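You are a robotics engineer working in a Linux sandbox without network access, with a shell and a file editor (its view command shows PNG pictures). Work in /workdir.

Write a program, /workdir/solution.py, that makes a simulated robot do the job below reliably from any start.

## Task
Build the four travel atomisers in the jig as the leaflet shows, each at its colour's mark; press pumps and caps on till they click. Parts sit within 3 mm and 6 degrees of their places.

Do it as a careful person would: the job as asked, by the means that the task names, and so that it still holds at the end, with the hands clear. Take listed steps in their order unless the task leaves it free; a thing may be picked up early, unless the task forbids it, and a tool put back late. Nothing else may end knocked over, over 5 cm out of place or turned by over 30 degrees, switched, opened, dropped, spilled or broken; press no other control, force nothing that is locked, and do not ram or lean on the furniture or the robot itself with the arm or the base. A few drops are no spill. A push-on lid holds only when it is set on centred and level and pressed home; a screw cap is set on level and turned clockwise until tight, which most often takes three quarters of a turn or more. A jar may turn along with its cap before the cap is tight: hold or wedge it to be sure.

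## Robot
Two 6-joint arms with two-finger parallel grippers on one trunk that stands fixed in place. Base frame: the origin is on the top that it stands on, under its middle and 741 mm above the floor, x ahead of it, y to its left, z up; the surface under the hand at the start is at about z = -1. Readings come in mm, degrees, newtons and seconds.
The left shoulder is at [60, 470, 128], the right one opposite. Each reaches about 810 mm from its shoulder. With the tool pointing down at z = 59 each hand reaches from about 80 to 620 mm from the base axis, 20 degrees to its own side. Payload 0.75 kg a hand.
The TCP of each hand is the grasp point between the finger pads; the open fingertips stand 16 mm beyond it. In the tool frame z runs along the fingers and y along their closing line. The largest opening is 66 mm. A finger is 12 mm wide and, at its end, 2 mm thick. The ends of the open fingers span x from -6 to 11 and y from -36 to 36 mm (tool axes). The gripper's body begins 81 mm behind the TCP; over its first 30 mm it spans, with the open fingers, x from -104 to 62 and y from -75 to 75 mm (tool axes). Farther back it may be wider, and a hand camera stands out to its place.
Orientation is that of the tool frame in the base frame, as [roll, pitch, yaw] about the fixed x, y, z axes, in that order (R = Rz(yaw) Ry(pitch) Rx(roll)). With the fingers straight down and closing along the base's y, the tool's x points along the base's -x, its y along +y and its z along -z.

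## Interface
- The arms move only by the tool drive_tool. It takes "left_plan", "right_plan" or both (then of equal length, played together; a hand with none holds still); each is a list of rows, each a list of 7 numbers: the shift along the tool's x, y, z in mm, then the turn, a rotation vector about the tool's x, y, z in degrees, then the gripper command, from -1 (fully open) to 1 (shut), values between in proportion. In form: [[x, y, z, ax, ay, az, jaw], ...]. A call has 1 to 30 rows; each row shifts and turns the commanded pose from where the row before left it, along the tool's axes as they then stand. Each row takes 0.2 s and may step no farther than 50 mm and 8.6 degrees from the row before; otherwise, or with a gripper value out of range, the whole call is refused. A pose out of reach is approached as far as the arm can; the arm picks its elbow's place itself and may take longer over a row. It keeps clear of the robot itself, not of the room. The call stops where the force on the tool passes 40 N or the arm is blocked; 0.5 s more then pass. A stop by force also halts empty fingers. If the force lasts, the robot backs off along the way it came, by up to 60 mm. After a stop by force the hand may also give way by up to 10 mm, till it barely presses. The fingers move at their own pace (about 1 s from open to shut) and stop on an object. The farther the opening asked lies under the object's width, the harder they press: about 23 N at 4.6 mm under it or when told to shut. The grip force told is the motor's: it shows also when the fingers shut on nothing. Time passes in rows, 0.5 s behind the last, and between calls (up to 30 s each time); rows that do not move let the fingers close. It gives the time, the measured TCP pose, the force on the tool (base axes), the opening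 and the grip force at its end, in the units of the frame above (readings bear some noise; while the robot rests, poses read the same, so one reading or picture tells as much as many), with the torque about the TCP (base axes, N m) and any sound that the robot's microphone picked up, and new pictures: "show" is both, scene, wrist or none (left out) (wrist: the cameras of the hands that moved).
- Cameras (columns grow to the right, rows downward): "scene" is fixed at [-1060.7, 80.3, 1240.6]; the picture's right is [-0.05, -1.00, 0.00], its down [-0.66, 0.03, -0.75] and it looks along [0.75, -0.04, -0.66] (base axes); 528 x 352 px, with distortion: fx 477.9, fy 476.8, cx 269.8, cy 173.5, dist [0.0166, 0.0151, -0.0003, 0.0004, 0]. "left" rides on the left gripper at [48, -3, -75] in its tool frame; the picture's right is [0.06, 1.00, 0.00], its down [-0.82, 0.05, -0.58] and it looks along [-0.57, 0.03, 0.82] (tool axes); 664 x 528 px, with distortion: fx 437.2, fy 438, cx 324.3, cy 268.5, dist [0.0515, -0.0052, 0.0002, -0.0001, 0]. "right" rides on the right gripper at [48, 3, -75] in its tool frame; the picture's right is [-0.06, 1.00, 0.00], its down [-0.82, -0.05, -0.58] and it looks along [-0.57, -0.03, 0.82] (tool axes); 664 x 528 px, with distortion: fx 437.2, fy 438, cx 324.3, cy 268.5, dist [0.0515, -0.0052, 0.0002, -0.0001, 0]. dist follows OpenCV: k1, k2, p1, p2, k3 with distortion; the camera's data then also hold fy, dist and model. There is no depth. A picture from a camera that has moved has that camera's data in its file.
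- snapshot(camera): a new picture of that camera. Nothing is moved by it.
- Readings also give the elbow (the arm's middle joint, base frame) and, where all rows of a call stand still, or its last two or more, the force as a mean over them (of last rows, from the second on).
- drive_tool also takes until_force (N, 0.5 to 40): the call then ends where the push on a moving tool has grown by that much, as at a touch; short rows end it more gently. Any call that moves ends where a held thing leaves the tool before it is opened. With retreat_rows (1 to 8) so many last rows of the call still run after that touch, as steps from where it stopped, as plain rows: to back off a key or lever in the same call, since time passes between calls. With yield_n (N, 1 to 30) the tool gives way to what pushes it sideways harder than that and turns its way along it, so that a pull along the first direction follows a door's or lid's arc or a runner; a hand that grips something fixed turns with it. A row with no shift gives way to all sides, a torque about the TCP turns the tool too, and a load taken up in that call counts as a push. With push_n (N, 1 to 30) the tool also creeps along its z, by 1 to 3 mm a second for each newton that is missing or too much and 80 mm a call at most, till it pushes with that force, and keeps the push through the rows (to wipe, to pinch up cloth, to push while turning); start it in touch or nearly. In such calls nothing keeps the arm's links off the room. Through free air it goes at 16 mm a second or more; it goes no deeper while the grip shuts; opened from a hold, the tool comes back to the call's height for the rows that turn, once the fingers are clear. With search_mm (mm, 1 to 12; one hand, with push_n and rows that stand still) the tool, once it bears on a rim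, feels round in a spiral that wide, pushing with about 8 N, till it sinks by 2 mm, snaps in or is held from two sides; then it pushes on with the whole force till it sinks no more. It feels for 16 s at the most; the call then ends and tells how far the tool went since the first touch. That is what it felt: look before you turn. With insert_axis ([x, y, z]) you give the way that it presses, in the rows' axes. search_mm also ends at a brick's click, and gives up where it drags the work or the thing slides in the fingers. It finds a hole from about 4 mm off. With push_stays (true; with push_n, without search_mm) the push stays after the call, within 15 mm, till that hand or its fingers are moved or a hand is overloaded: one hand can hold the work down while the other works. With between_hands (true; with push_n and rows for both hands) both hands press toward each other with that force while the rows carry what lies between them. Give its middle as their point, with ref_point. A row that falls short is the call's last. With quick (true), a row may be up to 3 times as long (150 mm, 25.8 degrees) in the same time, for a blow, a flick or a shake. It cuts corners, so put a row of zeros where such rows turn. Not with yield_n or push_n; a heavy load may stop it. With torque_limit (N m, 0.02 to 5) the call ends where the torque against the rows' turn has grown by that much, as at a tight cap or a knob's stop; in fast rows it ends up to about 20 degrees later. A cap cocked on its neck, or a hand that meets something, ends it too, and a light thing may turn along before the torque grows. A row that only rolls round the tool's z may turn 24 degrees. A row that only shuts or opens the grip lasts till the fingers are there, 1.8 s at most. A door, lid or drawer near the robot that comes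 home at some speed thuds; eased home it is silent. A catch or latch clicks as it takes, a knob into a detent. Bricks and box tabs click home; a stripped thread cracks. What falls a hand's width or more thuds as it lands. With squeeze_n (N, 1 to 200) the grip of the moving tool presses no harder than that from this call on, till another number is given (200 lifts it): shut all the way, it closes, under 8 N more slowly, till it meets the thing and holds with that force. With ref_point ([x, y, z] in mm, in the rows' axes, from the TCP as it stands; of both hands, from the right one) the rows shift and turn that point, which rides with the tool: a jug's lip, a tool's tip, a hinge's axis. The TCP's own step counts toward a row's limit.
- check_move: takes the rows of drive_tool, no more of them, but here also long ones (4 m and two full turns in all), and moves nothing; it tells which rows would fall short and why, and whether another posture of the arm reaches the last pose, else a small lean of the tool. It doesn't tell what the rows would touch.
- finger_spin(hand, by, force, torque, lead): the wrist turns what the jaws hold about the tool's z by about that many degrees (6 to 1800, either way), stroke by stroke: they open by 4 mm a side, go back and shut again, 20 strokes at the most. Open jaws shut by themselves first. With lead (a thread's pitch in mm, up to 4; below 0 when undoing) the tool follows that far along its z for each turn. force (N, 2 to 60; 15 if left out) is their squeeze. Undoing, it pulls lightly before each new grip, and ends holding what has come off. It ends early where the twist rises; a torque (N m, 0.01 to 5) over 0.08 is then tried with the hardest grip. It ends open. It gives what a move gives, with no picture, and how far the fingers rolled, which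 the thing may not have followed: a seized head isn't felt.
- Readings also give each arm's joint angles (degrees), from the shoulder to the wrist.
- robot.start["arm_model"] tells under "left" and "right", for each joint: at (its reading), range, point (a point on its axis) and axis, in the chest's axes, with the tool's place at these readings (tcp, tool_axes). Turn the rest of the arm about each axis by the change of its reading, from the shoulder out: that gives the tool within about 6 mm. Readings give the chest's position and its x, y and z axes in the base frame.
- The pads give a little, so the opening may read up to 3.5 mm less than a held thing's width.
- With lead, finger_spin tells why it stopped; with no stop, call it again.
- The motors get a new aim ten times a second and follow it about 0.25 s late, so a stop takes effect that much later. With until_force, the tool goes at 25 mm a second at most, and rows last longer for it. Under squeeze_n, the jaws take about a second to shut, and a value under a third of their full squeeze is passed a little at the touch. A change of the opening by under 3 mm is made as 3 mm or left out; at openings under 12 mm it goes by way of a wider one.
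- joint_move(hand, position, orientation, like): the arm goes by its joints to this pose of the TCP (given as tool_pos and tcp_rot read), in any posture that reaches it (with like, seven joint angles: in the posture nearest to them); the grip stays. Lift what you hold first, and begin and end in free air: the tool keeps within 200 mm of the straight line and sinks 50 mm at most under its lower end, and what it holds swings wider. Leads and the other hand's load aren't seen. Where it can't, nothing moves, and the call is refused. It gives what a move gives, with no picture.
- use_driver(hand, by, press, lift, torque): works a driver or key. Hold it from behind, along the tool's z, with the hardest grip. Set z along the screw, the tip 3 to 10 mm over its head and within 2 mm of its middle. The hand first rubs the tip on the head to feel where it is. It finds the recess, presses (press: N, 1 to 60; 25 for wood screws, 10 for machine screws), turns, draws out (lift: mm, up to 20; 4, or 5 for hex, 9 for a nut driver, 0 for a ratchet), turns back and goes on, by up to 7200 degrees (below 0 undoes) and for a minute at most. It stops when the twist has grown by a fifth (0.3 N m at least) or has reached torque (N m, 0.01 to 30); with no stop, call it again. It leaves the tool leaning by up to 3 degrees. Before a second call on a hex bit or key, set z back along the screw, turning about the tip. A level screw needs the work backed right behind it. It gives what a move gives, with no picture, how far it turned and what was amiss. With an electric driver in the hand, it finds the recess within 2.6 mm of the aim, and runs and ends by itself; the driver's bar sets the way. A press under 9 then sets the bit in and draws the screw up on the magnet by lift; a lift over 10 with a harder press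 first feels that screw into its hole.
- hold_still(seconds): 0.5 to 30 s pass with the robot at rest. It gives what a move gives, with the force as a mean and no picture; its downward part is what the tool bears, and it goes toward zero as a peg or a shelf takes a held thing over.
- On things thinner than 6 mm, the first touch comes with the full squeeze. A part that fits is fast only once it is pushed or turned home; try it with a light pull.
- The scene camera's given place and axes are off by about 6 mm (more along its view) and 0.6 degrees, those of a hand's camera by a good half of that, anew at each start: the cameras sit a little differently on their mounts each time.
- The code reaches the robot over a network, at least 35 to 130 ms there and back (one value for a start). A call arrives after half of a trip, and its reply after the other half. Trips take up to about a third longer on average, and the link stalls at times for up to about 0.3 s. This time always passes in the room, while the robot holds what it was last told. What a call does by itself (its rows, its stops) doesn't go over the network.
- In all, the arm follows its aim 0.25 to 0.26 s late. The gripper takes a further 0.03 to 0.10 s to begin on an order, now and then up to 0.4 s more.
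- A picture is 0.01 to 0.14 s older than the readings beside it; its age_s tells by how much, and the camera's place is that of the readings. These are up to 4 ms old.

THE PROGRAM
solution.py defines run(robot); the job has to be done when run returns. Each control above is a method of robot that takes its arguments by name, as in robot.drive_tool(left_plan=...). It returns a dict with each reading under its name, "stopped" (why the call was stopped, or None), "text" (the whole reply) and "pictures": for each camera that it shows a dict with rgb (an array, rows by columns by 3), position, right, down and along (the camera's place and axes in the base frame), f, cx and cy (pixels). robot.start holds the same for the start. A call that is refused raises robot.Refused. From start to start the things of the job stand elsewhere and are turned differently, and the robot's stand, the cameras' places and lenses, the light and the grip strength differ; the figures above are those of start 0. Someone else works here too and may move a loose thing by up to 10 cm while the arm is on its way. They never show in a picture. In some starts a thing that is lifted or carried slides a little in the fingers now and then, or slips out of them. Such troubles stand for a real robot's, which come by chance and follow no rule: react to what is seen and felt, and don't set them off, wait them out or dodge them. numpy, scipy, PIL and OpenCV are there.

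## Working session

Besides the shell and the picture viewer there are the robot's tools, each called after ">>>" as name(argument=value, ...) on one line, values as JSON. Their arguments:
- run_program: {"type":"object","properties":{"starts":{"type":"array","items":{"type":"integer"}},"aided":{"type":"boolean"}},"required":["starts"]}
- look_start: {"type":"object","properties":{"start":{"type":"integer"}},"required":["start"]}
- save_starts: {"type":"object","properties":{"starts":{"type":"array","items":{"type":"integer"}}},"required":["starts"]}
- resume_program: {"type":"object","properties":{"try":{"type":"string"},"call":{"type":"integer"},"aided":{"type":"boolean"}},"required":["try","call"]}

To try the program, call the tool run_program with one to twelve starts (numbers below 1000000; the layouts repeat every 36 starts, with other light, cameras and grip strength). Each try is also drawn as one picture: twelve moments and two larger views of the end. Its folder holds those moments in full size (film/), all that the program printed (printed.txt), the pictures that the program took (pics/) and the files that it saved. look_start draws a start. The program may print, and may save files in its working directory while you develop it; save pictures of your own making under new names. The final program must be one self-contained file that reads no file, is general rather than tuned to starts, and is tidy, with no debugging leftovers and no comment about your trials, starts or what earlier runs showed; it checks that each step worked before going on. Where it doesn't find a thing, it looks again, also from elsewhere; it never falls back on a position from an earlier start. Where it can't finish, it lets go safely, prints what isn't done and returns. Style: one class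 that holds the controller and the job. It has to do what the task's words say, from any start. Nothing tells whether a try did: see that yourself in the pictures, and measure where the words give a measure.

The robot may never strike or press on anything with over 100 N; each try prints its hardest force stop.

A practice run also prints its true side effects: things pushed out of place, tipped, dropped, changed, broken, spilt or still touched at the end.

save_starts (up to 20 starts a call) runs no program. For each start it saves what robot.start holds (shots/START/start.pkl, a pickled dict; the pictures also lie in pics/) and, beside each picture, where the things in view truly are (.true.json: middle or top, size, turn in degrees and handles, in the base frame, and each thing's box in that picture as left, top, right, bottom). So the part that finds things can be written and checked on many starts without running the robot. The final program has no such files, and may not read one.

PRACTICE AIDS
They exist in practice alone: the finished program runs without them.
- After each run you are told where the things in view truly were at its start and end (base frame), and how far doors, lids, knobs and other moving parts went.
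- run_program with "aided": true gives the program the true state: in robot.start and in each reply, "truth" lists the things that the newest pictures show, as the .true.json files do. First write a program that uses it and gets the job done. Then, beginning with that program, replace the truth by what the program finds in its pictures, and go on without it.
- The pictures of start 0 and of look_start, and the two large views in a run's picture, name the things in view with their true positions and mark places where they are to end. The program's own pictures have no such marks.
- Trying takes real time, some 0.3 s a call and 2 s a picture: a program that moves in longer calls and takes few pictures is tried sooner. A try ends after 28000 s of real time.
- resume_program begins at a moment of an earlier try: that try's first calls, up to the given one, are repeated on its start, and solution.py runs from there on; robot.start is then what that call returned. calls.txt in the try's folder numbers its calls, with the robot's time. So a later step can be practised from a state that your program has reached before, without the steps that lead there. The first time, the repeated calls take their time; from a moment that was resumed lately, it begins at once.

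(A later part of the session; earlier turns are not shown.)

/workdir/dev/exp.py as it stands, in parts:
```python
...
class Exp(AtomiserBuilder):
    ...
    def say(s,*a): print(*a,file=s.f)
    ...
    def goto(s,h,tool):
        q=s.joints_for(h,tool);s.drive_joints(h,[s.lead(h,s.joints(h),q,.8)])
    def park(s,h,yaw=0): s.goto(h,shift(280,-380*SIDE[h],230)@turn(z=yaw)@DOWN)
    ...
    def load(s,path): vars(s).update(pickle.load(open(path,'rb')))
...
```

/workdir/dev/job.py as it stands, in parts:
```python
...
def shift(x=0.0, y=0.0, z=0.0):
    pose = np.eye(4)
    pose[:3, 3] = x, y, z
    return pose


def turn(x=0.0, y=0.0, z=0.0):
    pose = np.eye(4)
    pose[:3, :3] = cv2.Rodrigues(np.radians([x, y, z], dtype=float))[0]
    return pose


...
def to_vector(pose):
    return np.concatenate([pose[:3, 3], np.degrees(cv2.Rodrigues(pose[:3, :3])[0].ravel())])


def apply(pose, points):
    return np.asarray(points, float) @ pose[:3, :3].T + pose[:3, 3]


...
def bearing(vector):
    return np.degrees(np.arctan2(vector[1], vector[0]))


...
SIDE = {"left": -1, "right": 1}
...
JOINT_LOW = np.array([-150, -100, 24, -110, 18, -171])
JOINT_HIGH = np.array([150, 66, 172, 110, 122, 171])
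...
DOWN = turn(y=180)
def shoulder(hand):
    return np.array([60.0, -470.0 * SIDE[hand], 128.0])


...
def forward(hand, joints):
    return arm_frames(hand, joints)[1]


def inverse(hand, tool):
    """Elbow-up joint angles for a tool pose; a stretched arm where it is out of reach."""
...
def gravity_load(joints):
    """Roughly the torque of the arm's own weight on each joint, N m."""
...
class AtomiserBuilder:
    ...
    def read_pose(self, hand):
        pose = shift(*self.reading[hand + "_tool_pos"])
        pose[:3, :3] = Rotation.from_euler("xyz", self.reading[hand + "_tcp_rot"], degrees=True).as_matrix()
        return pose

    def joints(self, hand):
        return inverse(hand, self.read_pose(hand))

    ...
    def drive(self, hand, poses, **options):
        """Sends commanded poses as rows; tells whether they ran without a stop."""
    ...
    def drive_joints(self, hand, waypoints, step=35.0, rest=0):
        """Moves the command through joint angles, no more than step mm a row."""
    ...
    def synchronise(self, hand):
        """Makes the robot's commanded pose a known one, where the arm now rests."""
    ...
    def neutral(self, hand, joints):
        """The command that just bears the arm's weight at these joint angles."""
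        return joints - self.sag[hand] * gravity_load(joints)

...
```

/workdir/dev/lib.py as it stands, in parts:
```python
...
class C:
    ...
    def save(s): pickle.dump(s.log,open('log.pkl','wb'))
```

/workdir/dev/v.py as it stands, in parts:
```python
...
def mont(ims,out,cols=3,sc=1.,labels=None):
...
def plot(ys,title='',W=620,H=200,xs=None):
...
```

View /workdir/dev/a.png

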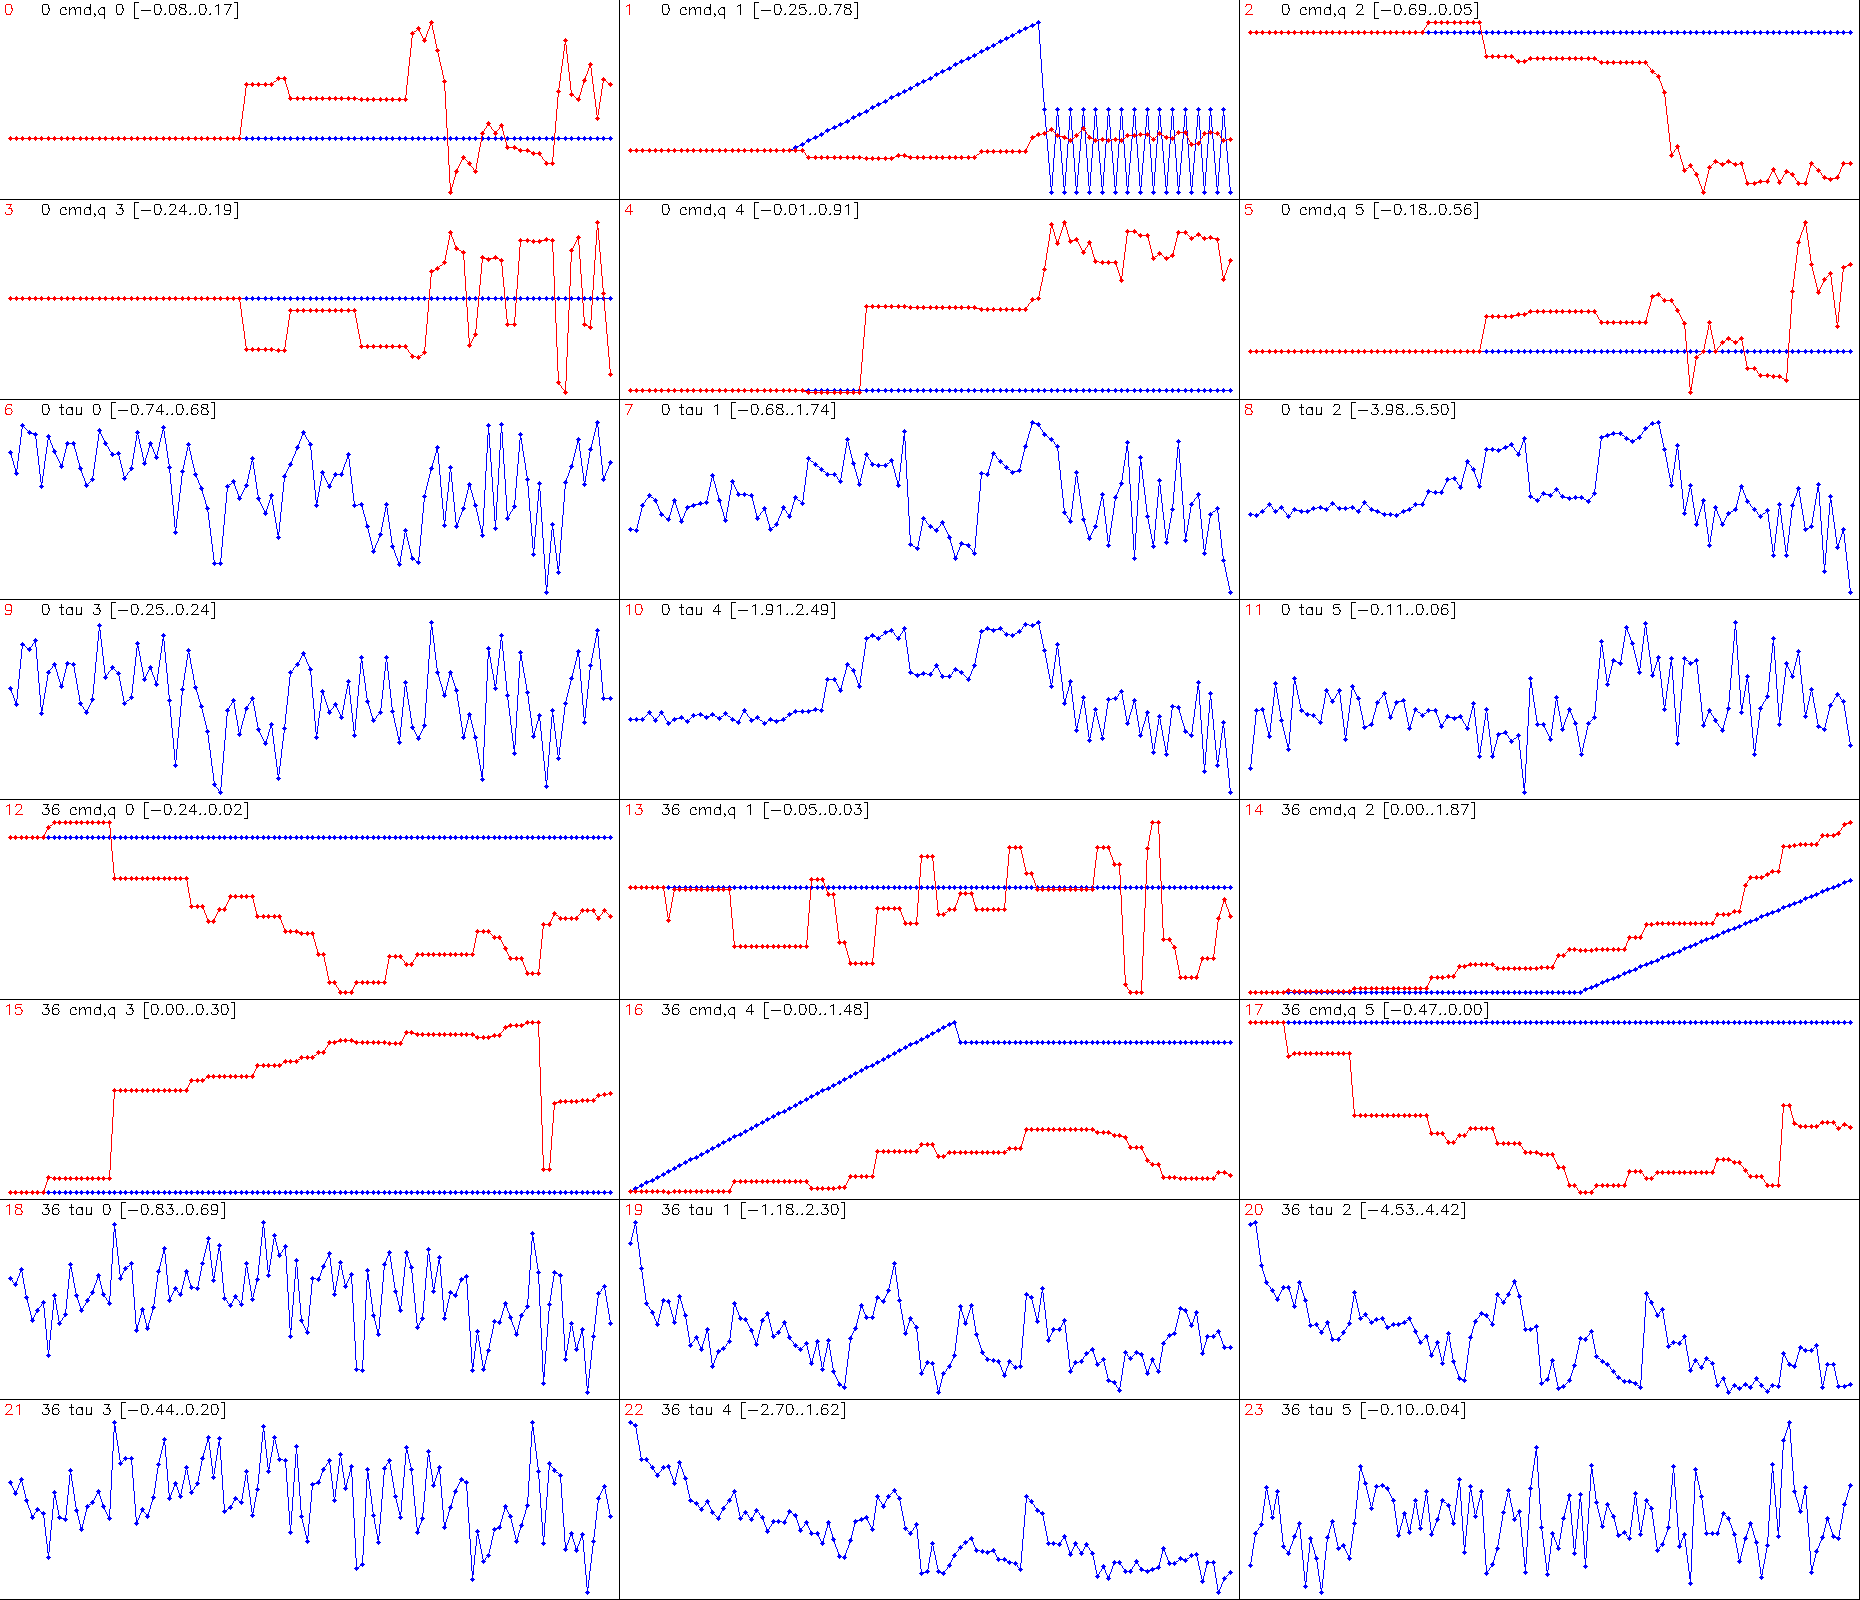

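```bash
cd /workdir/dev && cat > t1.py <<'E'
from off import *
from v import plot
h='left';c0=inverse(h,shift(240,130,130)@turn(z=-60)@turn(y=-15)@DOWN);ims=[]
def cart(L): return np.array([to_vector(inv(forward(h,c0+l[0]))@forward(h,c0+l[1])) for l in L])
L=np.load('../runs/014_start72/L.npy');E=cart(L);E[0::2]-=E[0::2].mean(0);E[1::2]-=E[1::2].mean(0)
print(E.std(0));print(np.corrcoef(E.T))
for k in range(1,6):print(k,(E[k:]*E[:-k]).mean(0)/E.var(0))
ims+=[plot([E[:,j]],f'72 {j}') for j in range(6)]
for st in(0,36):
    E=cart(np.load(f'../runs/014_start{st}/L.npy'));ims+=[plot([E[:,j]],f'{st} {j}') for j in range(6)]
mont(ims,'a.png',3)
E
python3 t1.py
```

```text
[ 0.86  0.75  0.92  0.11  0.11  0.14]
[[ 1.    0.12 -0.05 -0.15  0.03 -0.1 ]
 [ 0.12  1.   -0.1   0.02  0.13  0.17]
 [-0.05 -0.1   1.   -0.12  0.17 -0.12]
 [-0.15  0.02 -0.12  1.   -0.09  0.03]
 [ 0.03  0.13  0.17 -0.09  1.    0.11]
 [-0.1   0.17 -0.12  0.03  0.11  1.  ]]
1 [ 0.67  0.38  0.59 -0.06 -0.04  0.07]
2 [ 0.48  0.29  0.49 -0.1  -0.18  0.24]
3 [ 0.39  0.2   0.29  0.07 -0.11  0.04]
4 [ 0.4   0.1   0.14 -0.03  0.18  0.13]
5 [ 0.37  0.03  0.09 -0.23  0.02  0.1 ]
```

View /workdir/dev/a.png

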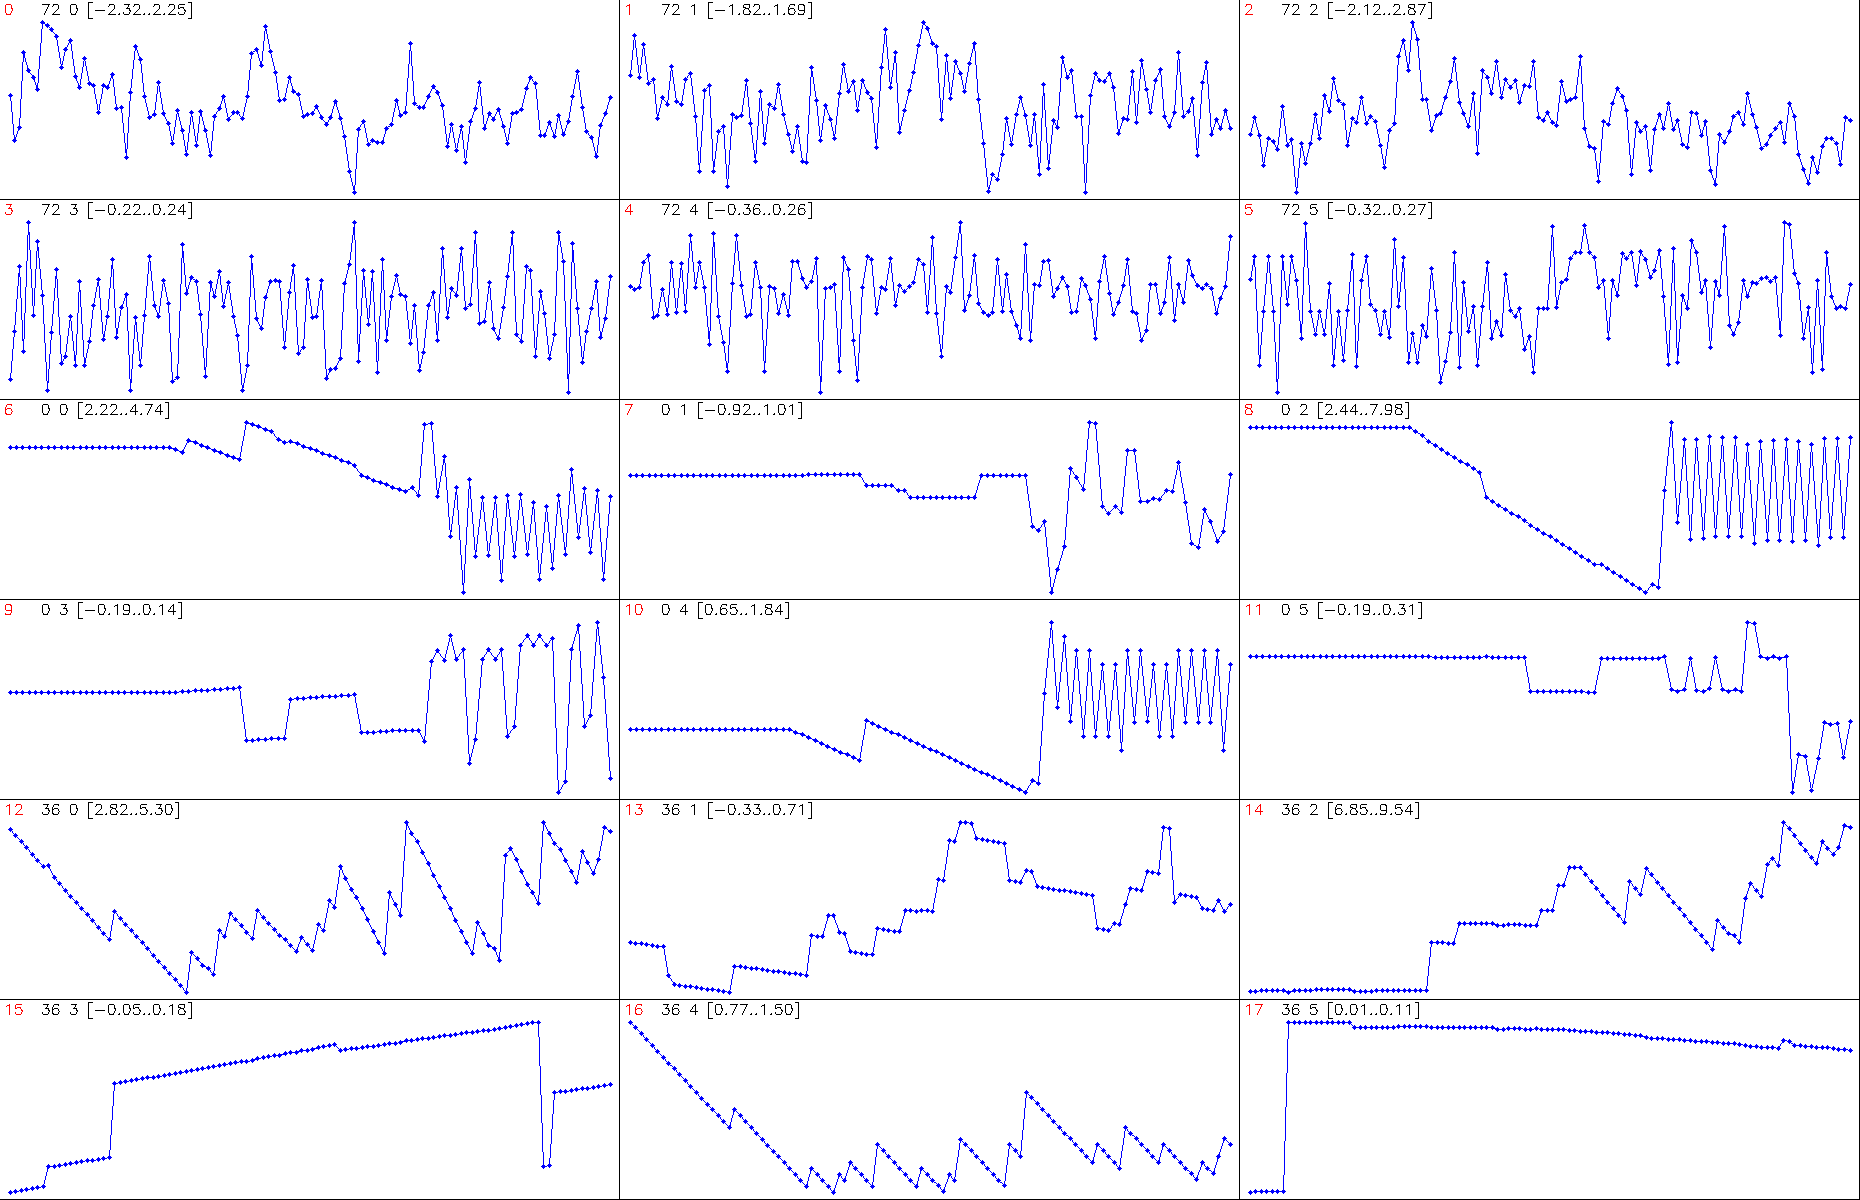

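```bash
cd /workdir && cat > solution.py <<'E'
import sys; sys.path.insert(0,'/workdir/dev')
from exp import *
def run(robot):
    s=Exp(robot);h='left';s.synchronise('right');s.park('right');s.synchronise(h);mode=int(os.getcwd().split('start')[-1])//36
    s.goto(h,shift(260,160,190)@turn(z=-50)@turn(y=-5)@DOWN)
    s.goto(h,shift(240,130,130)@turn(z=-62)@turn(y=-15)@DOWN)
    c0=s.neutral(h,s.joints(h));s.drive_joints(h,[c0],rest=5);P=s.sent[h];R=turn(z=-62)[:3,:3]
    def test(tag,f,n=30):
        X=[]
        for k in range(n): f(k);X.append(s.read_pose(h)[:3,3]@R)
        d=np.diff(X,axis=0)[1:];s.say(tag,d[::2].mean(0),np.r_[d[::2]-d[::2].mean(0),d[1::2]-d[1::2].mean(0)].std(0),s.reading['time_s']);s.say('   ',d[:16,1])
    if mode==0:
        for a in(.2,.5,1,2,5,20): test(f'z{a}',lambda k:s.drive(h,[shift(z=a*(k%2))@P]))
    if mode==1:
        for a,n in((2,10),(5,10),(5,25)): test(f'z{a} rows{n}',lambda k:s.drive(h,[shift(z=a*(x if k%2 else 1-x))@P for x in np.linspace(0,1,n+1)[1:]]),16)
        test(f'until',lambda k:s.drive(h,[shift(z=5*(k%2))@P],until_force=39),24)
    if mode==2:
        for a in(.1,.2,.3,.5,1,-1,-2): test(f'y{a}',lambda k:s.drive(h,[s.sent[h]@shift(y=a)]))
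E
```

```text
(no output)
```

>>> run_program(starts=[0,36,72], aided=true)

```text
start 0: the program ran to its end; ended at 155 s after 186 calls; force stops 0; side effects: none; picture: runs/015_start0/film.png
truly, at the start (base frame, mm): pink shell middle [370.0, 182.0, 28.0], turned -75.0 degrees; glass vial middle [373.0, 422.0, 39.0], turned -97.0 degrees; gold shell middle [274.0, 24.0, 28.0], turned 26.0 degrees; glass vial middle [367.0, 374.0, 39.0], turned -97.0 degrees; teal shell middle [31.0, 163.0, 28.0], turned -152.0 degrees; glass vial middle [361.0, 326.0, 39.0], turned -97.0 degrees; purple shell middle [122.0, 101.0, 28.0], turned -63.0 degrees; glass vial middle [356.0, 279.0, 39.0], turned -97.0 degrees; spray pump middle [199.0, -144.0, 44.0], turned -59.0 degrees; pink cap middle [66.0, -256.0, 12.0], turned -15.0 degrees; spray pump middle [224.0, -186.0, 44.0], turned -59.0 degrees; gold cap middle [422.0, -279.0, 12.0], turned -151.0 degrees; spray pump middle [248.0, -227.0, 44.0], turned -59.0 degrees; teal cap middle [343.0, 24.0, 12.0], turned -49.0 degrees; spray pump middle [273.0, -268.0, 44.0], turned -59.0 degrees; purple cap middle [311.0, 86.0, 12.0], turned -4.0 degrees
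truly, at the end (base frame, mm): pink shell middle [370.0, 182.0, 28.0], turned -75.0 degrees; glass vial middle [373.0, 422.0, 39.0], turned -97.0 degrees; gold shell middle [274.0, 24.0, 28.0], turned 26.0 degrees; glass vial middle [367.0, 374.0, 39.0], turned -97.0 degrees; teal shell middle [31.0, 163.0, 28.0], turned -152.0 degrees; glass vial middle [361.0, 326.0, 39.0], turned -97.0 degrees; purple shell middle [122.0, 101.0, 28.0], turned -63.0 degrees; glass vial middle [356.0, 279.0, 39.0], turned -97.0 degrees; spray pump middle [199.0, -144.0, 44.0], turned -59.0 degrees; pink cap middle [66.0, -256.0, 12.0], turned -15.0 degrees; spray pump middle [224.0, -186.0, 44.0], turned -59.0 degrees; gold cap middle [422.0, -279.0, 12.0], turned -151.0 degrees; spray pump middle [248.0, -227.0, 44.0], turned -59.0 degrees; teal cap middle [343.0, 24.0, 12.0], turned -49.0 degrees; spray pump middle [273.0, -268.0, 44.0], turned -59.0 degrees; purple cap middle [311.0, 86.0, 12.0], turned -4.0 degrees

start 36: the program ran to its end; ended at 199 s after 78 calls; force stops 0; side effects: none; picture: runs/015_start36/film.png
truly, at the start (base frame, mm): pink shell middle [370.0, 182.0, 28.0], turned -75.0 degrees; glass vial middle [373.0, 422.0, 39.0], turned -97.0 degrees; glass vial middle [367.0, 374.0, 39.0], turned -97.0 degrees; teal shell middle [30.0, 163.0, 28.0], turned -152.0 degrees; glass vial middle [361.0, 327.0, 39.0], turned -97.0 degrees; purple shell middle [122.0, 102.0, 28.0], turned -63.0 degrees; glass vial middle [355.0, 279.0, 39.0], turned -97.0 degrees; spray pump middle [199.0, -144.0, 44.0], turned -59.0 degrees; pink cap middle [66.0, -256.0, 12.0], turned -15.0 degrees; spray pump middle [224.0, -185.0, 44.0],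 turned -59.0 degrees; gold cap middle [422.0, -279.0, 12.0], turned -151.0 degrees; spray pump middle [248.0, -227.0, 44.0], turned -59.0 degrees; teal cap middle [343.0, 24.0, 12.0], turned -49.0 degrees; spray pump middle [273.0, -268.0, 44.0], turned -59.0 degrees; purple cap middle [311.0, 86.0, 12.0], turned -4.0 degrees; vial holder middle [364.0, 350.0, 13.0], turned -97.0 degrees
truly, at the end (base frame, mm): pink shell middle [370.0, 182.0, 28.0], turned -75.0 degrees; glass vial middle [373.0, 422.0, 39.0], turned -97.0 degrees; gold shell middle [274.0, 24.0, 28.0], turned 26.0 degrees; glass vial middle [367.0, 374.0, 39.0], turned -97.0 degrees; teal shell middle [30.0, 163.0, 28.0], turned -152.0 degrees; glass vial middle [361.0, 327.0, 39.0], turned -97.0 degrees; purple shell middle [122.0, 102.0, 28.0], turned -63.0 degrees; glass vial middle [355.0, 279.0, 39.0], turned -97.0 degrees; spray pump middle [199.0, -144.0, 44.0], turned -59.0 degrees; pink cap middle [66.0, -256.0, 12.0], turned -15.0 degrees; spray pump middle [224.0, -185.0, 44.0], turned -59.0 degrees; gold cap middle [422.0, -279.0, 12.0], turned -151.0 degrees; spray pump middle [248.0, -227.0, 44.0], turned -59.0 degrees; teal cap middle [343.0, 24.0, 12.0], turned -49.0 degrees; spray pump middle [273.0, -268.0, 44.0], turned -59.0 degrees; purple cap middle [311.0, 86.0, 12.0], turned -4.0 degrees

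start 72: the program ran to its end; ended at 170 s after 216 calls; force stops 0; side effects: none; picture: runs/015_start72/film.png
truly, at the start (base frame, mm): pink shell middle [370.0, 182.0, 28.0], turned -75.0 degrees; glass vial middle [373.0, 422.0, 39.0], turned -97.0 degrees; gold shell middle [274.0, 24.0, 28.0], turned 26.0 degrees; glass vial middle [367.0, 374.0, 39.0], turned -97.0 degrees; teal shell middle [31.0, 163.0, 28.0], turned -152.0 degrees; glass vial middle [361.0, 326.0, 39.0], turned -97.0 degrees; purple shell middle [122.0, 101.0, 28.0], turned -63.0 degrees; glass vial middle [356.0, 279.0, 39.0], turned -97.0 degrees; spray pump middle [199.0, -144.0, 44.0], turned -59.0 degrees; pink cap middle [66.0, -256.0, 12.0], turned -15.0 degrees; spray pump middle [224.0, -186.0, 44.0], turned -59.0 degrees; gold cap middle [422.0, -279.0, 12.0], turned -151.0 degrees; spray pump middle [248.0, -227.0, 44.0], turned -59.0 degrees; teal cap middle [343.0, 24.0, 12.0], turned -49.0 degrees; spray pump middle [273.0, -268.0, 44.0], turned -59.0 degrees; purple cap middle [311.0, 86.0, 12.0], turned -4.0 degrees
truly, at the end (base frame, mm): pink shell middle [370.0, 182.0, 28.0], turned -75.0 degrees; glass vial middle [373.0, 422.0, 39.0], turned -97.0 degrees; gold shell middle [274.0, 24.0, 28.0], turned 26.0 degrees; glass vial middle [367.0, 374.0, 39.0], turned -97.0 degrees; teal shell middle [31.0, 163.0, 28.0], turned -152.0 degrees; glass vial middle [361.0, 326.0, 39.0], turned -97.0 degrees; purple shell middle [122.0, 101.0, 28.0], turned -63.0 degrees; glass vial middle [356.0, 279.0, 39.0], turned -97.0 degrees; spray pump middle [199.0, -144.0, 44.0], turned -59.0 degrees; pink cap middle [66.0, -256.0, 12.0], turned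 -15.0 degrees; spray pump middle [224.0, -186.0, 44.0], turned -59.0 degrees; gold cap middle [422.0, -279.0, 12.0], turned -151.0 degrees; spray pump middle [248.0, -227.0, 44.0], turned -59.0 degrees; teal cap middle [343.0, 24.0, 12.0], turned -49.0 degrees; spray pump middle [273.0, -268.0, 44.0], turned -59.0 degrees; purple cap middle [311.0, 86.0, 12.0], turned -4.0 degrees
```

```bash
cd /workdir && cat runs/015_start{0,36,72}/log.txt
```

```text
z0.2 [ 0.    0.01  0.01] [ 0.07  0.03  0.03] 33.4
    [ 0.    0.    0.    0.14  0.    0.    0.    0.    0.09  0.    0.    0.    0.    0.    0.   -0.04]
z0.5 [ 0.01 -0.01  0.01] [ 0.12  0.04  0.08] 57.5
    [-0.09  0.    0.    0.12 -0.05  0.    0.    0.    0.    0.    0.    0.    0.    0.    0.09  0.05]
z1 [-0.02 -0.03  0.  ] [ 0.07  0.04  0.02] 81.6
    [ 0.    0.05 -0.04  0.    0.    0.09 -0.14  0.    0.    0.    0.    0.09 -0.09  0.    0.    0.09]
z2 [ 0.02 -0.05  0.01] [ 0.12  0.06  0.03] 105.9
    [ 0.    0.   -0.01  0.04 -0.09  0.09 -0.09  0.09 -0.09  0.09 -0.09  0.09 -0.09  0.09 -0.09  0.22]
z5 [ 1.4  -0.05  0.44] [ 0.39  0.21  0.37] 130.3
    [ 0.14 -0.09  0.14 -0.02 -0.07  0.16 -0.16 -0.14  0.14  0.09 -0.16  0.12 -0.03  0.27 -0.22  0.04]
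z20 [ 2.14 -0.13 -6.54] [ 0.54  0.19  0.66] 154.6
    [-0.4   0.36 -0.09 -0.05 -0.23 -0.18 -0.14 -0.11 -0.24  0.2   0.04 -0.13 -0.03 -0.03  0.02  0.44]
z2 rows10 [ 0.13 -0.05  0.07] [ 0.26  0.25  0.1 ] 50.2
    [-0.01  0.05  0.    0.   -0.01  0.06  0.    0.   -0.01  0.09 -0.04  0.98 -0.31  0.  ]
z5 rows10 [ 1.12 -0.06  0.3 ] [ 0.42  0.14  0.16] 91.3
    [ 0.06  0.15 -0.03  0.11 -0.42  0.08 -0.04  0.01 -0.01  0.16 -0.11 -0.16  0.14 -0.01]
z5 rows25 [ 1.38  0.01  0.01] [ 0.47  0.31  0.36] 180.4
    [-0.39 -0.08  0.58  0.3  -0.12 -0.77 -0.2   0.25 -0.12 -0.07  0.24 -0.22  0.08  0.06]
until [ 1.17 -0.02  0.35] [ 0.34  0.25  0.14] 198.6
    [ 0.02  0.11 -0.17  0.34 -0.34  0.3  -0.16  0.11  0.82  0.27 -0.06  0.12 -0.12 -0.25  0.14  0.02]
y0.1 [ 0.    0.02  0.  ] [ 0.03  0.29  0.02] 32.5
    [ 0.    0.14  0.    0.    0.    0.    0.    0.    0.    0.    0.    0.    0.    0.    0.    0.  ]
y0.2 [-0.04  0.19 -0.01] [ 0.1   0.38  0.08] 55.4
    [ 0.22  0.    0.    1.07  0.09  0.    0.    0.    1.25  0.    0.    0.    0.    0.81  1.09  0.  ]
y0.3 [ 0.02  0.24  0.01] [ 0.13  0.4   0.13] 78.3
    [ 0.58  0.22  0.72  0.    0.    0.    0.58  0.    0.58  0.36  0.    1.04 -0.1   0.    0.    0.  ]
y0.5 [-0.03  0.53  0.02] [ 0.12  0.27  0.1 ] 101.2
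    [ 0.    0.26  0.49  0.09  0.63  0.58  0.62  0.58  0.63  0.62  0.67  0.54  0.41  0.58  1.03  0.  ]
y1 [-0.02  0.97  0.16] [ 0.29  0.59  0.26] 124.2
    [ 0.9   0.76  0.85  1.47  0.39  1.53  0.36  1.52  0.    1.47  1.89  0.54  1.35  0.17  1.88  1.17]
y-1 [ 0.09 -0.93  0.04] [ 0.13  0.4   0.14] 147.0
    [ 0.   -1.3  -1.08 -1.03 -0.85 -0.9  -0.72 -1.26 -1.48 -1.08 -0.98 -0.9  -0.81 -0.76 -0.81 -1.16]
y-2 [ 0.   -2.   -0.05] [ 0.17  0.43  0.2 ] 169.8
    [-2.28 -1.84 -2.29 -1.48 -2.82 -1.48 -2.5  -1.56 -2.11 -2.77 -1.62 -1.65 -1.96 -1.48 -2.24 -2.19]
```

```bash
cd /workdir
cat > solution.py <<'E'
import sys; sys.path.insert(0,'/workdir/dev')
from exp import *
def run(robot):
    s=Exp(robot);rng=np.random.default_rng(int(os.getcwd().split('start')[-1]));L=[]
    for h in SIDE: s.synchronise(h);s.park(h)
    for h in SIDE:
        for k in range(12):
            while True:
                p=np.array([rng.uniform(180,330),-SIDE[h]*rng.uniform(-60,330),rng.uniform(150,190)])
                P=shift(*p)@turn(z=bearing(p-shoulder(h))+rng.normal()*30)@turn(y=-rng.uniform(0,40))@DOWN;q=inverse(h,P)
                if (q>JOINT_LOW+5).all() and (q<JOINT_HIGH-5).all() and 130<apply(P,[0,0,-150])[0]<330:break
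            for n in range(8):
                c=q+(n>0)*rng.normal(size=6)*[.6,1.5,1,.8,1,.8];b=s.joints(h);c0=inverse(h,s.sent[h]);s.drive_joints(h,[c]);L.append((np.full(6,SIDE[h]),c0,c,b,s.joints(h)))
        s.park(h)
    np.save('L.npy',np.array(L))
E
```

```text
(no output)
```

>>> run_program(starts=[0,36,72], aided=true)

```text
start 0: the program ran to its end; ended at 198 s after 198 calls; force stops 0; side effects: none; picture: runs/016_start0/film.png
truly, at the start (base frame, mm): pink shell middle [370.0, 182.0, 28.0], turned -75.0 degrees; glass vial middle [373.0, 422.0, 39.0], turned -97.0 degrees; gold shell middle [274.0, 24.0, 28.0], turned 26.0 degrees; glass vial middle [367.0, 374.0, 39.0], turned -97.0 degrees; teal shell middle [31.0, 163.0, 28.0], turned -152.0 degrees; glass vial middle [361.0, 326.0, 39.0], turned -97.0 degrees; purple shell middle [122.0, 101.0, 28.0], turned -63.0 degrees; glass vial middle [356.0, 279.0, 39.0], turned -97.0 degrees; spray pump middle [199.0, -144.0, 44.0], turned -59.0 degrees; pink cap middle [66.0, -256.0, 12.0], turned -15.0 degrees; spray pump middle [224.0, -186.0, 44.0], turned -59.0 degrees; gold cap middle [422.0, -279.0, 12.0], turned -151.0 degrees; spray pump middle [248.0, -227.0, 44.0], turned -59.0 degrees; teal cap middle [343.0, 24.0, 12.0], turned -49.0 degrees; spray pump middle [273.0, -268.0, 44.0], turned -59.0 degrees; purple cap middle [311.0, 86.0, 12.0], turned -4.0 degrees
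truly, at the end (base frame, mm): pink shell middle [370.0, 182.0, 28.0], turned -75.0 degrees; glass vial middle [373.0, 422.0, 39.0], turned -97.0 degrees; gold shell middle [274.0, 24.0, 28.0], turned 26.0 degrees; glass vial middle [367.0, 374.0, 39.0], turned -97.0 degrees; teal shell middle [31.0, 163.0, 28.0], turned -152.0 degrees; glass vial middle [361.0, 326.0, 39.0], turned -97.0 degrees; purple shell middle [122.0, 101.0, 28.0], turned -63.0 degrees; glass vial middle [356.0, 279.0, 39.0], turned -97.0 degrees; spray pump middle [199.0, -144.0, 44.0], turned -59.0 degrees; pink cap middle [66.0, -256.0, 12.0], turned -15.0 degrees; spray pump middle [224.0, -186.0, 44.0], turned -59.0 degrees; gold cap middle [422.0, -279.0, 12.0], turned -151.0 degrees; spray pump middle [248.0, -227.0, 44.0], turned -59.0 degrees; teal cap middle [343.0, 24.0, 12.0], turned -49.0 degrees; spray pump middle [273.0, -268.0, 44.0], turned -59.0 degrees; purple cap middle [311.0, 86.0, 12.0], turned -4.0 degrees

start 36: the program ran to its end; ended at 189 s after 198 calls; force stops 0; side effects: none; picture: runs/016_start36/film.png
truly, at the start (base frame, mm): pink shell middle [370.0, 182.0, 28.0], turned -75.0 degrees; glass vial middle [373.0, 422.0, 39.0], turned -97.0 degrees; glass vial middle [367.0, 374.0, 39.0], turned -97.0 degrees; teal shell middle [30.0, 163.0, 28.0], turned -152.0 degrees; glass vial middle [361.0, 327.0, 39.0], turned -97.0 degrees; purple shell middle [122.0, 102.0, 28.0], turned -63.0 degrees; glass vial middle [355.0, 279.0, 39.0], turned -97.0 degrees; spray pump middle [199.0, -144.0, 44.0], turned -59.0 degrees; pink cap middle [66.0, -256.0, 12.0], turned -15.0 degrees; spray pump middle [224.0, -185.0, 44.0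], turned -59.0 degrees; gold cap middle [422.0, -279.0, 12.0], turned -151.0 degrees; spray pump middle [248.0, -227.0, 44.0], turned -59.0 degrees; teal cap middle [343.0, 24.0, 12.0], turned -49.0 degrees; spray pump middle [273.0, -268.0, 44.0], turned -59.0 degrees; purple cap middle [311.0, 86.0, 12.0], turned -4.0 degrees; vial holder middle [364.0, 350.0, 13.0], turned -97.0 degrees
truly, at the end (base frame, mm): pink shell middle [370.0, 182.0, 28.0], turned -75.0 degrees; glass vial middle [373.0, 422.0, 39.0], turned -97.0 degrees; gold shell middle [274.0, 24.0, 28.0], turned 26.0 degrees; glass vial middle [367.0, 374.0, 39.0], turned -97.0 degrees; teal shell middle [30.0, 163.0, 28.0], turned -152.0 degrees; glass vial middle [361.0, 327.0, 39.0], turned -97.0 degrees; glass vial middle [355.0, 279.0, 39.0], turned -97.0 degrees; pink cap middle [66.0, -256.0, 12.0], turned -15.0 degrees; gold cap middle [422.0, -279.0, 12.0], turned -151.0 degrees; spray pump middle [248.0, -227.0, 44.0], turned -59.0 degrees; teal cap middle [343.0, 24.0, 12.0], turned -49.0 degrees; spray pump middle [273.0, -268.0, 44.0], turned -59.0 degrees; purple cap middle [311.0, 86.0, 12.0], turned -4.0 degrees; vial holder middle [364.0, 350.0, 13.0], turned -97.0 degrees; pump holder middle [236.0, -206.0, 29.0], turned -59.0 degrees

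start 72: the program ran to its end; ended at 189 s after 198 calls; force stops 0; side effects: none; picture: runs/016_start72/film.png
truly, at the start (base frame, mm): pink shell middle [370.0, 182.0, 28.0], turned -75.0 degrees; glass vial middle [373.0, 422.0, 39.0], turned -97.0 degrees; gold shell middle [274.0, 24.0, 28.0], turned 26.0 degrees; glass vial middle [367.0, 374.0, 39.0], turned -97.0 degrees; teal shell middle [31.0, 163.0, 28.0], turned -152.0 degrees; glass vial middle [361.0, 326.0, 39.0], turned -97.0 degrees; purple shell middle [122.0, 101.0, 28.0], turned -63.0 degrees; glass vial middle [356.0, 279.0, 39.0], turned -97.0 degrees; spray pump middle [199.0, -144.0, 44.0], turned -59.0 degrees; pink cap middle [66.0, -256.0, 12.0], turned -15.0 degrees; spray pump middle [224.0, -186.0, 44.0], turned -59.0 degrees; gold cap middle [422.0, -279.0, 12.0], turned -151.0 degrees; spray pump middle [248.0, -227.0, 44.0], turned -59.0 degrees; teal cap middle [343.0, 24.0, 12.0], turned -49.0 degrees; spray pump middle [273.0, -268.0, 44.0], turned -59.0 degrees; purple cap middle [311.0, 86.0, 12.0], turned -4.0 degrees
truly, at the end (base frame, mm): pink shell middle [370.0, 182.0, 28.0], turned -75.0 degrees; glass vial middle [373.0, 422.0, 39.0], turned -97.0 degrees; gold shell middle [274.0, 24.0, 28.0], turned 26.0 degrees; glass vial middle [367.0, 374.0, 39.0], turned -97.0 degrees; teal shell middle [31.0, 163.0, 28.0], turned -152.0 degrees; glass vial middle [361.0, 326.0, 39.0], turned -97.0 degrees; purple shell middle [122.0, 101.0, 28.0], turned -63.0 degrees; glass vial middle [356.0, 279.0, 39.0], turned -97.0 degrees; pink cap middle [66.0, -256.0, 12.0], turned -15.0 degrees; spray pump middle [224.0, -186.0, 44.0], turned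 -59.0 degrees; gold cap middle [422.0, -279.0, 12.0], turned -151.0 degrees; spray pump middle [248.0, -227.0, 44.0], turned -59.0 degrees; teal cap middle [343.0, 24.0, 12.0], turned -49.0 degrees; spray pump middle [273.0, -268.0, 44.0], turned -59.0 degrees; purple cap middle [311.0, 86.0, 12.0], turned -4.0 degrees; vial holder middle [364.0, 350.0, 13.0], turned -97.0 degrees
```

```bash
cd /workdir/dev && cat > t1.py <<'E'
from off import *
from v import plot
ims=[]
for j in range(6):
  X=[];Y=[]
  for st in(0,36,72):
    L=np.load(f'../runs/016_start{st}/L.npy')
    for sd in(-1,1):
        M=L[L[:,0,0]==sd];g=np.array([gravity_load(q) for q in M[:,4]])[:,j];d=(M[:,4]-M[:,3])[:,j];ok=abs(d)>.2;w=np.sign(d);y=(M[:,4]-M[:,2])[:,j]
        A=np.c_[g*0+1,g,-w,-w*abs(g)];x=np.linalg.lstsq(A[ok],y[ok],rcond=None)[0];print(j,st,sd,x,'%.3f'%(A@x-y)[ok].std(),ok.sum(),'g',g.min().round(2),g.max().round(2))
        X+=list(np.clip(d,-3,3));Y+=list(y-A[:,:2]@x[:2])
  ims.append(plot([Y],str(j),xs=np.array(X),H=350))
mont(ims,'a.png',3)
E
python3 t1.py
```

```text
0 0 -1 [ 0.    0.    0.17  0.  ] 0.226 65 g 0.0 0.0
0 0 1 [ 0.11  0.    0.16  0.  ] 0.175 59 g 0.0 0.0
0 36 -1 [ 0.05  0.    0.15  0.  ] 0.194 72 g 0.0 0.0
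0 36 1 [-0.07  0.    0.17  0.  ] 0.181 68 g 0.0 0.0
0 72 -1 [ 0.08  0.    0.16  0.  ] 0.152 69 g 0.0 0.0
0 72 1 [ 0.03  0.    0.2   0.  ] 0.178 66 g 0.0 0.0
1 0 -1 [ 0.23  0.16  0.48  0.1 ] 0.161 64 g 0.81 8.44
1 0 1 [ 0.39  0.12  0.61  0.09] 0.236 58 g 0.8 8.15
1 36 -1 [ 0.35  0.14  0.57  0.06] 0.261 59 g 2.28 7.65
1 36 1 [ 0.14  0.17  0.63  0.09] 0.241 58 g 0.94 6.75
1 72 -1 [ 0.15  0.17  0.54  0.08] 0.277 66 g 0.02 8.08
1 72 1 [ 0.41  0.13  0.62  0.08] 0.297 55 g 1.14 8.54
2 0 -1 [ 0.45 -0.    0.02  0.12] 0.249 70 g 3.45 3.83
2 0 1 [ 4.46 -1.1   0.26  0.04] 0.347 62 g 3.37 3.9
2 36 -1 [ 0.02  0.1   3.12 -0.72] 0.340 65 g 3.49 3.82
2 36 1 [-3.99  1.21 -0.11  0.16] 0.477 65 g 3.43 3.83
2 72 -1 [-0.28  0.22  0.09  0.11] 0.329 56 g 3.36 3.9
2 72 1 [ 4.25 -1.06  0.    0.14] 0.338 66 g 3.27 3.83
3 0 -1 [-0.04  0.95  0.11  0.39] 0.208 80 g -0.32 0.11
3 0 1 [-0.    0.49  0.13  0.11] 0.222 70 g -0.12 0.38
3 36 -1 [-0.08  1.8   0.14 -0.84] 0.230 82 g -0.11 0.21
3 36 1 [ 0.12  1.24  0.17  0.01] 0.223 69 g -0.21 0.08
3 72 -1 [-0.05  0.61  0.15 -0.46] 0.211 75 g -0.26 0.21
3 72 1 [-0.03  1.06  0.15 -0.16] 0.249 82 g -0.11 0.42
4 0 -1 [-0.14  0.48  0.32 -0.03] 0.172 77 g 0.03 0.39
4 0 1 [-0.12  0.58  0.25 -0.03] 0.200 83 g -0.06 0.38
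4 36 -1 [-0.06  0.5   0.23 -0.  ] 0.291 78 g 0.01 0.37
4 36 1 [ 0.01  0.59  0.28 -0.28] 0.316 75 g 0.02 0.38
4 72 -1 [-0.12  0.72  0.19  0.26] 0.218 70 g 0.03 0.39
4 72 1 [-0.04  0.56  0.14  0.47] 0.266 80 g -0.17 0.4
5 0 -1 [ 0.03  0.    0.13  0.  ] 0.330 80 g 0.0 0.0
5 0 1 [ 0.09  0.    0.17  0.  ] 0.330 77 g 0.0 0.0
5 36 -1 [ 0.03  0.    0.15  0.  ] 0.327 76 g 0.0 0.0
5 36 1 [-0.09  0.    0.19  0.  ] 0.305 83 g 0.0 0.0
5 72 -1 [ 0.1  0.   0.1  0. ] 0.325 79 g 0.0 0.0
5 72 1 [ 0.04  0.    0.12  0.  ] 0.333 79 g 0.0 0.0
```

View /workdir/dev/a.png

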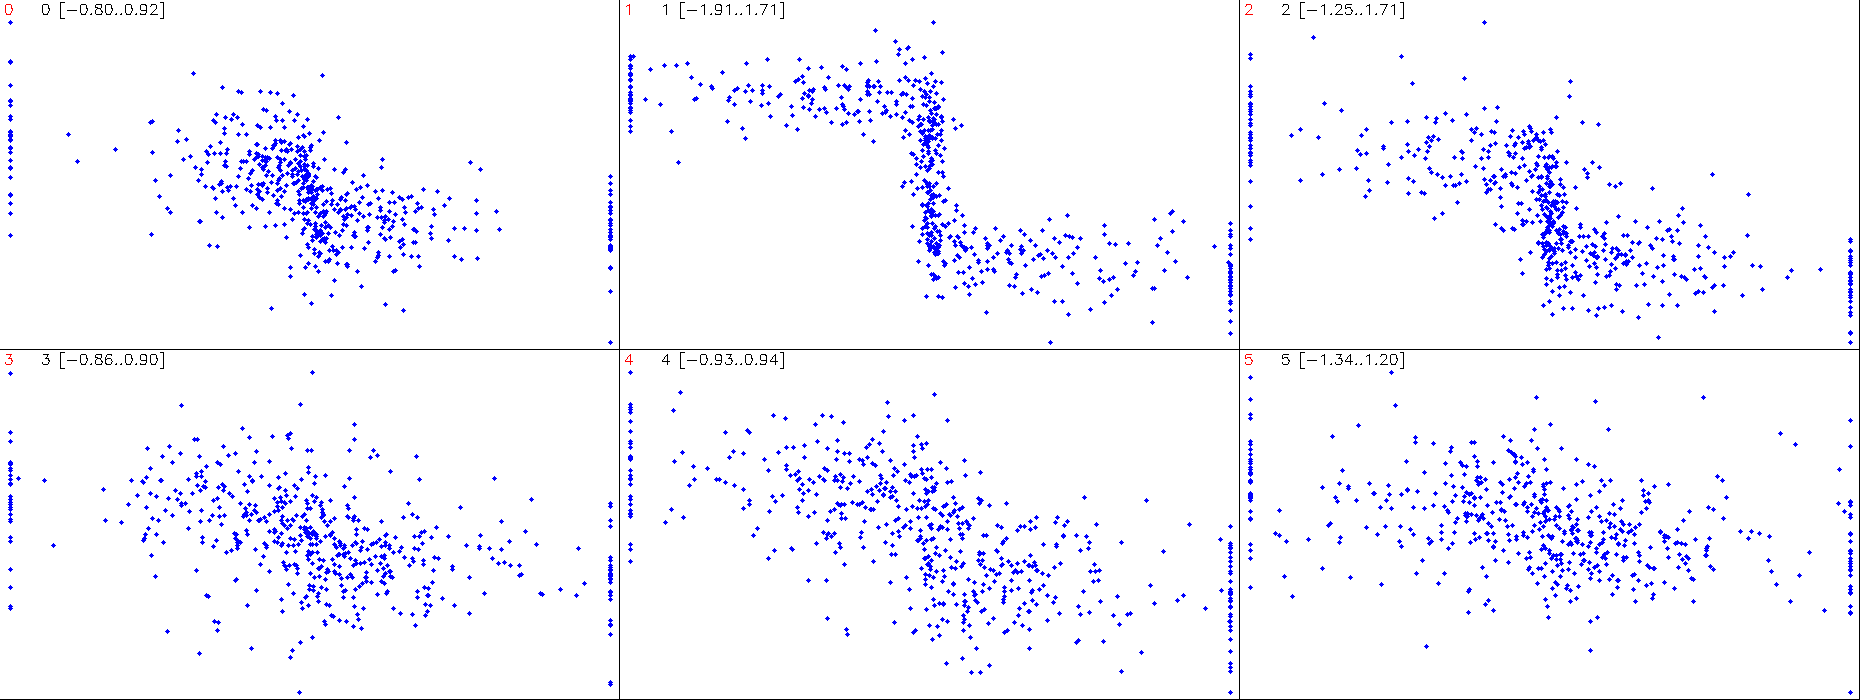

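```bash
cd /workdir/dev && cat > t1.py <<'E'
from off import *
from v import plot
def aim(q,w):
    g=gravity_load(q);return q-np.array([0,.28,0,0,-.08,0])-np.array([0,.15,.115,.9,.57,0])*g+w*(np.array([.17,.57,.12,.14,.25,.14])+np.array([0,.085,.1,0,0,0])*abs(g))
ims=[];D=[]
for st in(0,36,72):
    L=np.load(f'../runs/016_start{st}/L.npy')
    for sd,h in((-1,'left'),(1,'right')):
        M=L[L[:,0,0]==sd];d=M[:,4]-M[:,3]
        A=np.array([aim(m[4],np.sign(x)) for m,x in zip(M,d)]);r=A-M[:,2]
        # lateral error at tcp from waist+roll, and out of plane rotation
        E=np.array([to_vector(inv(forward(h,m[2]*[1,1,1,1,1,0]))@forward(h,(m[2]+x*[1,0,0,1,0,0])*[1,1,1,1,1,0])) for m,x in zip(M,r)])
        S=np.array([to_vector(inv(forward(h,m[2]*[1,1,1,1,1,0]))@forward(h,m[1]*[1,1,1,1,1,0])) for m in M])
        ok=(abs(d[:,[0,3]])>.08).all(1)
        ims.append(plot([np.where(ok,E[:,1],0),np.where(np.arange(96)%8==0,E[:,1],0)],f'{st}{h} y',W=900));ims.append(plot([np.where(ok,E[:,3],0)],'rx',W=900))
        for k in range(1,96):
            if ok[k] and ok[k-1]:D.append([k%8==0,norm(S[k,:3]),S[k,1],S[k,3],E[k,1],E[k-1,1],E[k,3],E[k-1,3]])
D=np.array(D)
for m in(D[:,0]==1,(D[:,0]==0)&(D[:,1]<14),(D[:,0]==0)&(D[:,1]>14)&(D[:,1]<24),(D[:,0]==0)&(D[:,1]>24)):
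    print(m.sum(),D[m,1].mean(),D[m,4].std(),(D[m,4]-D[m,5]).std(),D[m,6].std(),(D[m,6]-D[m,7]).std(),np.corrcoef(D[m,2],D[m,4]-D[m,5])[0,1])
mont(ims,'a.png',2)
E
python3 t1.py
```

```text
50 132.4942154096951 1.0203797790895917 1.2141803595231806 0.1441229913640777 0.19434730391800165 0.28308001723463666
139 8.809597924048205 0.8641665335153328 0.9057628347411 0.15173536936923296 0.19709397021519864 0.10117947565988167
95 18.179256040789028 0.7302323766014518 0.8014569728030175 0.15885846905944803 0.23197264858643413 0.0695360111876903
44 31.687182972366873 1.1502502130319603 0.9011037627663122 0.1342424910825102 0.21279274753372673 0.09106402376187213
```

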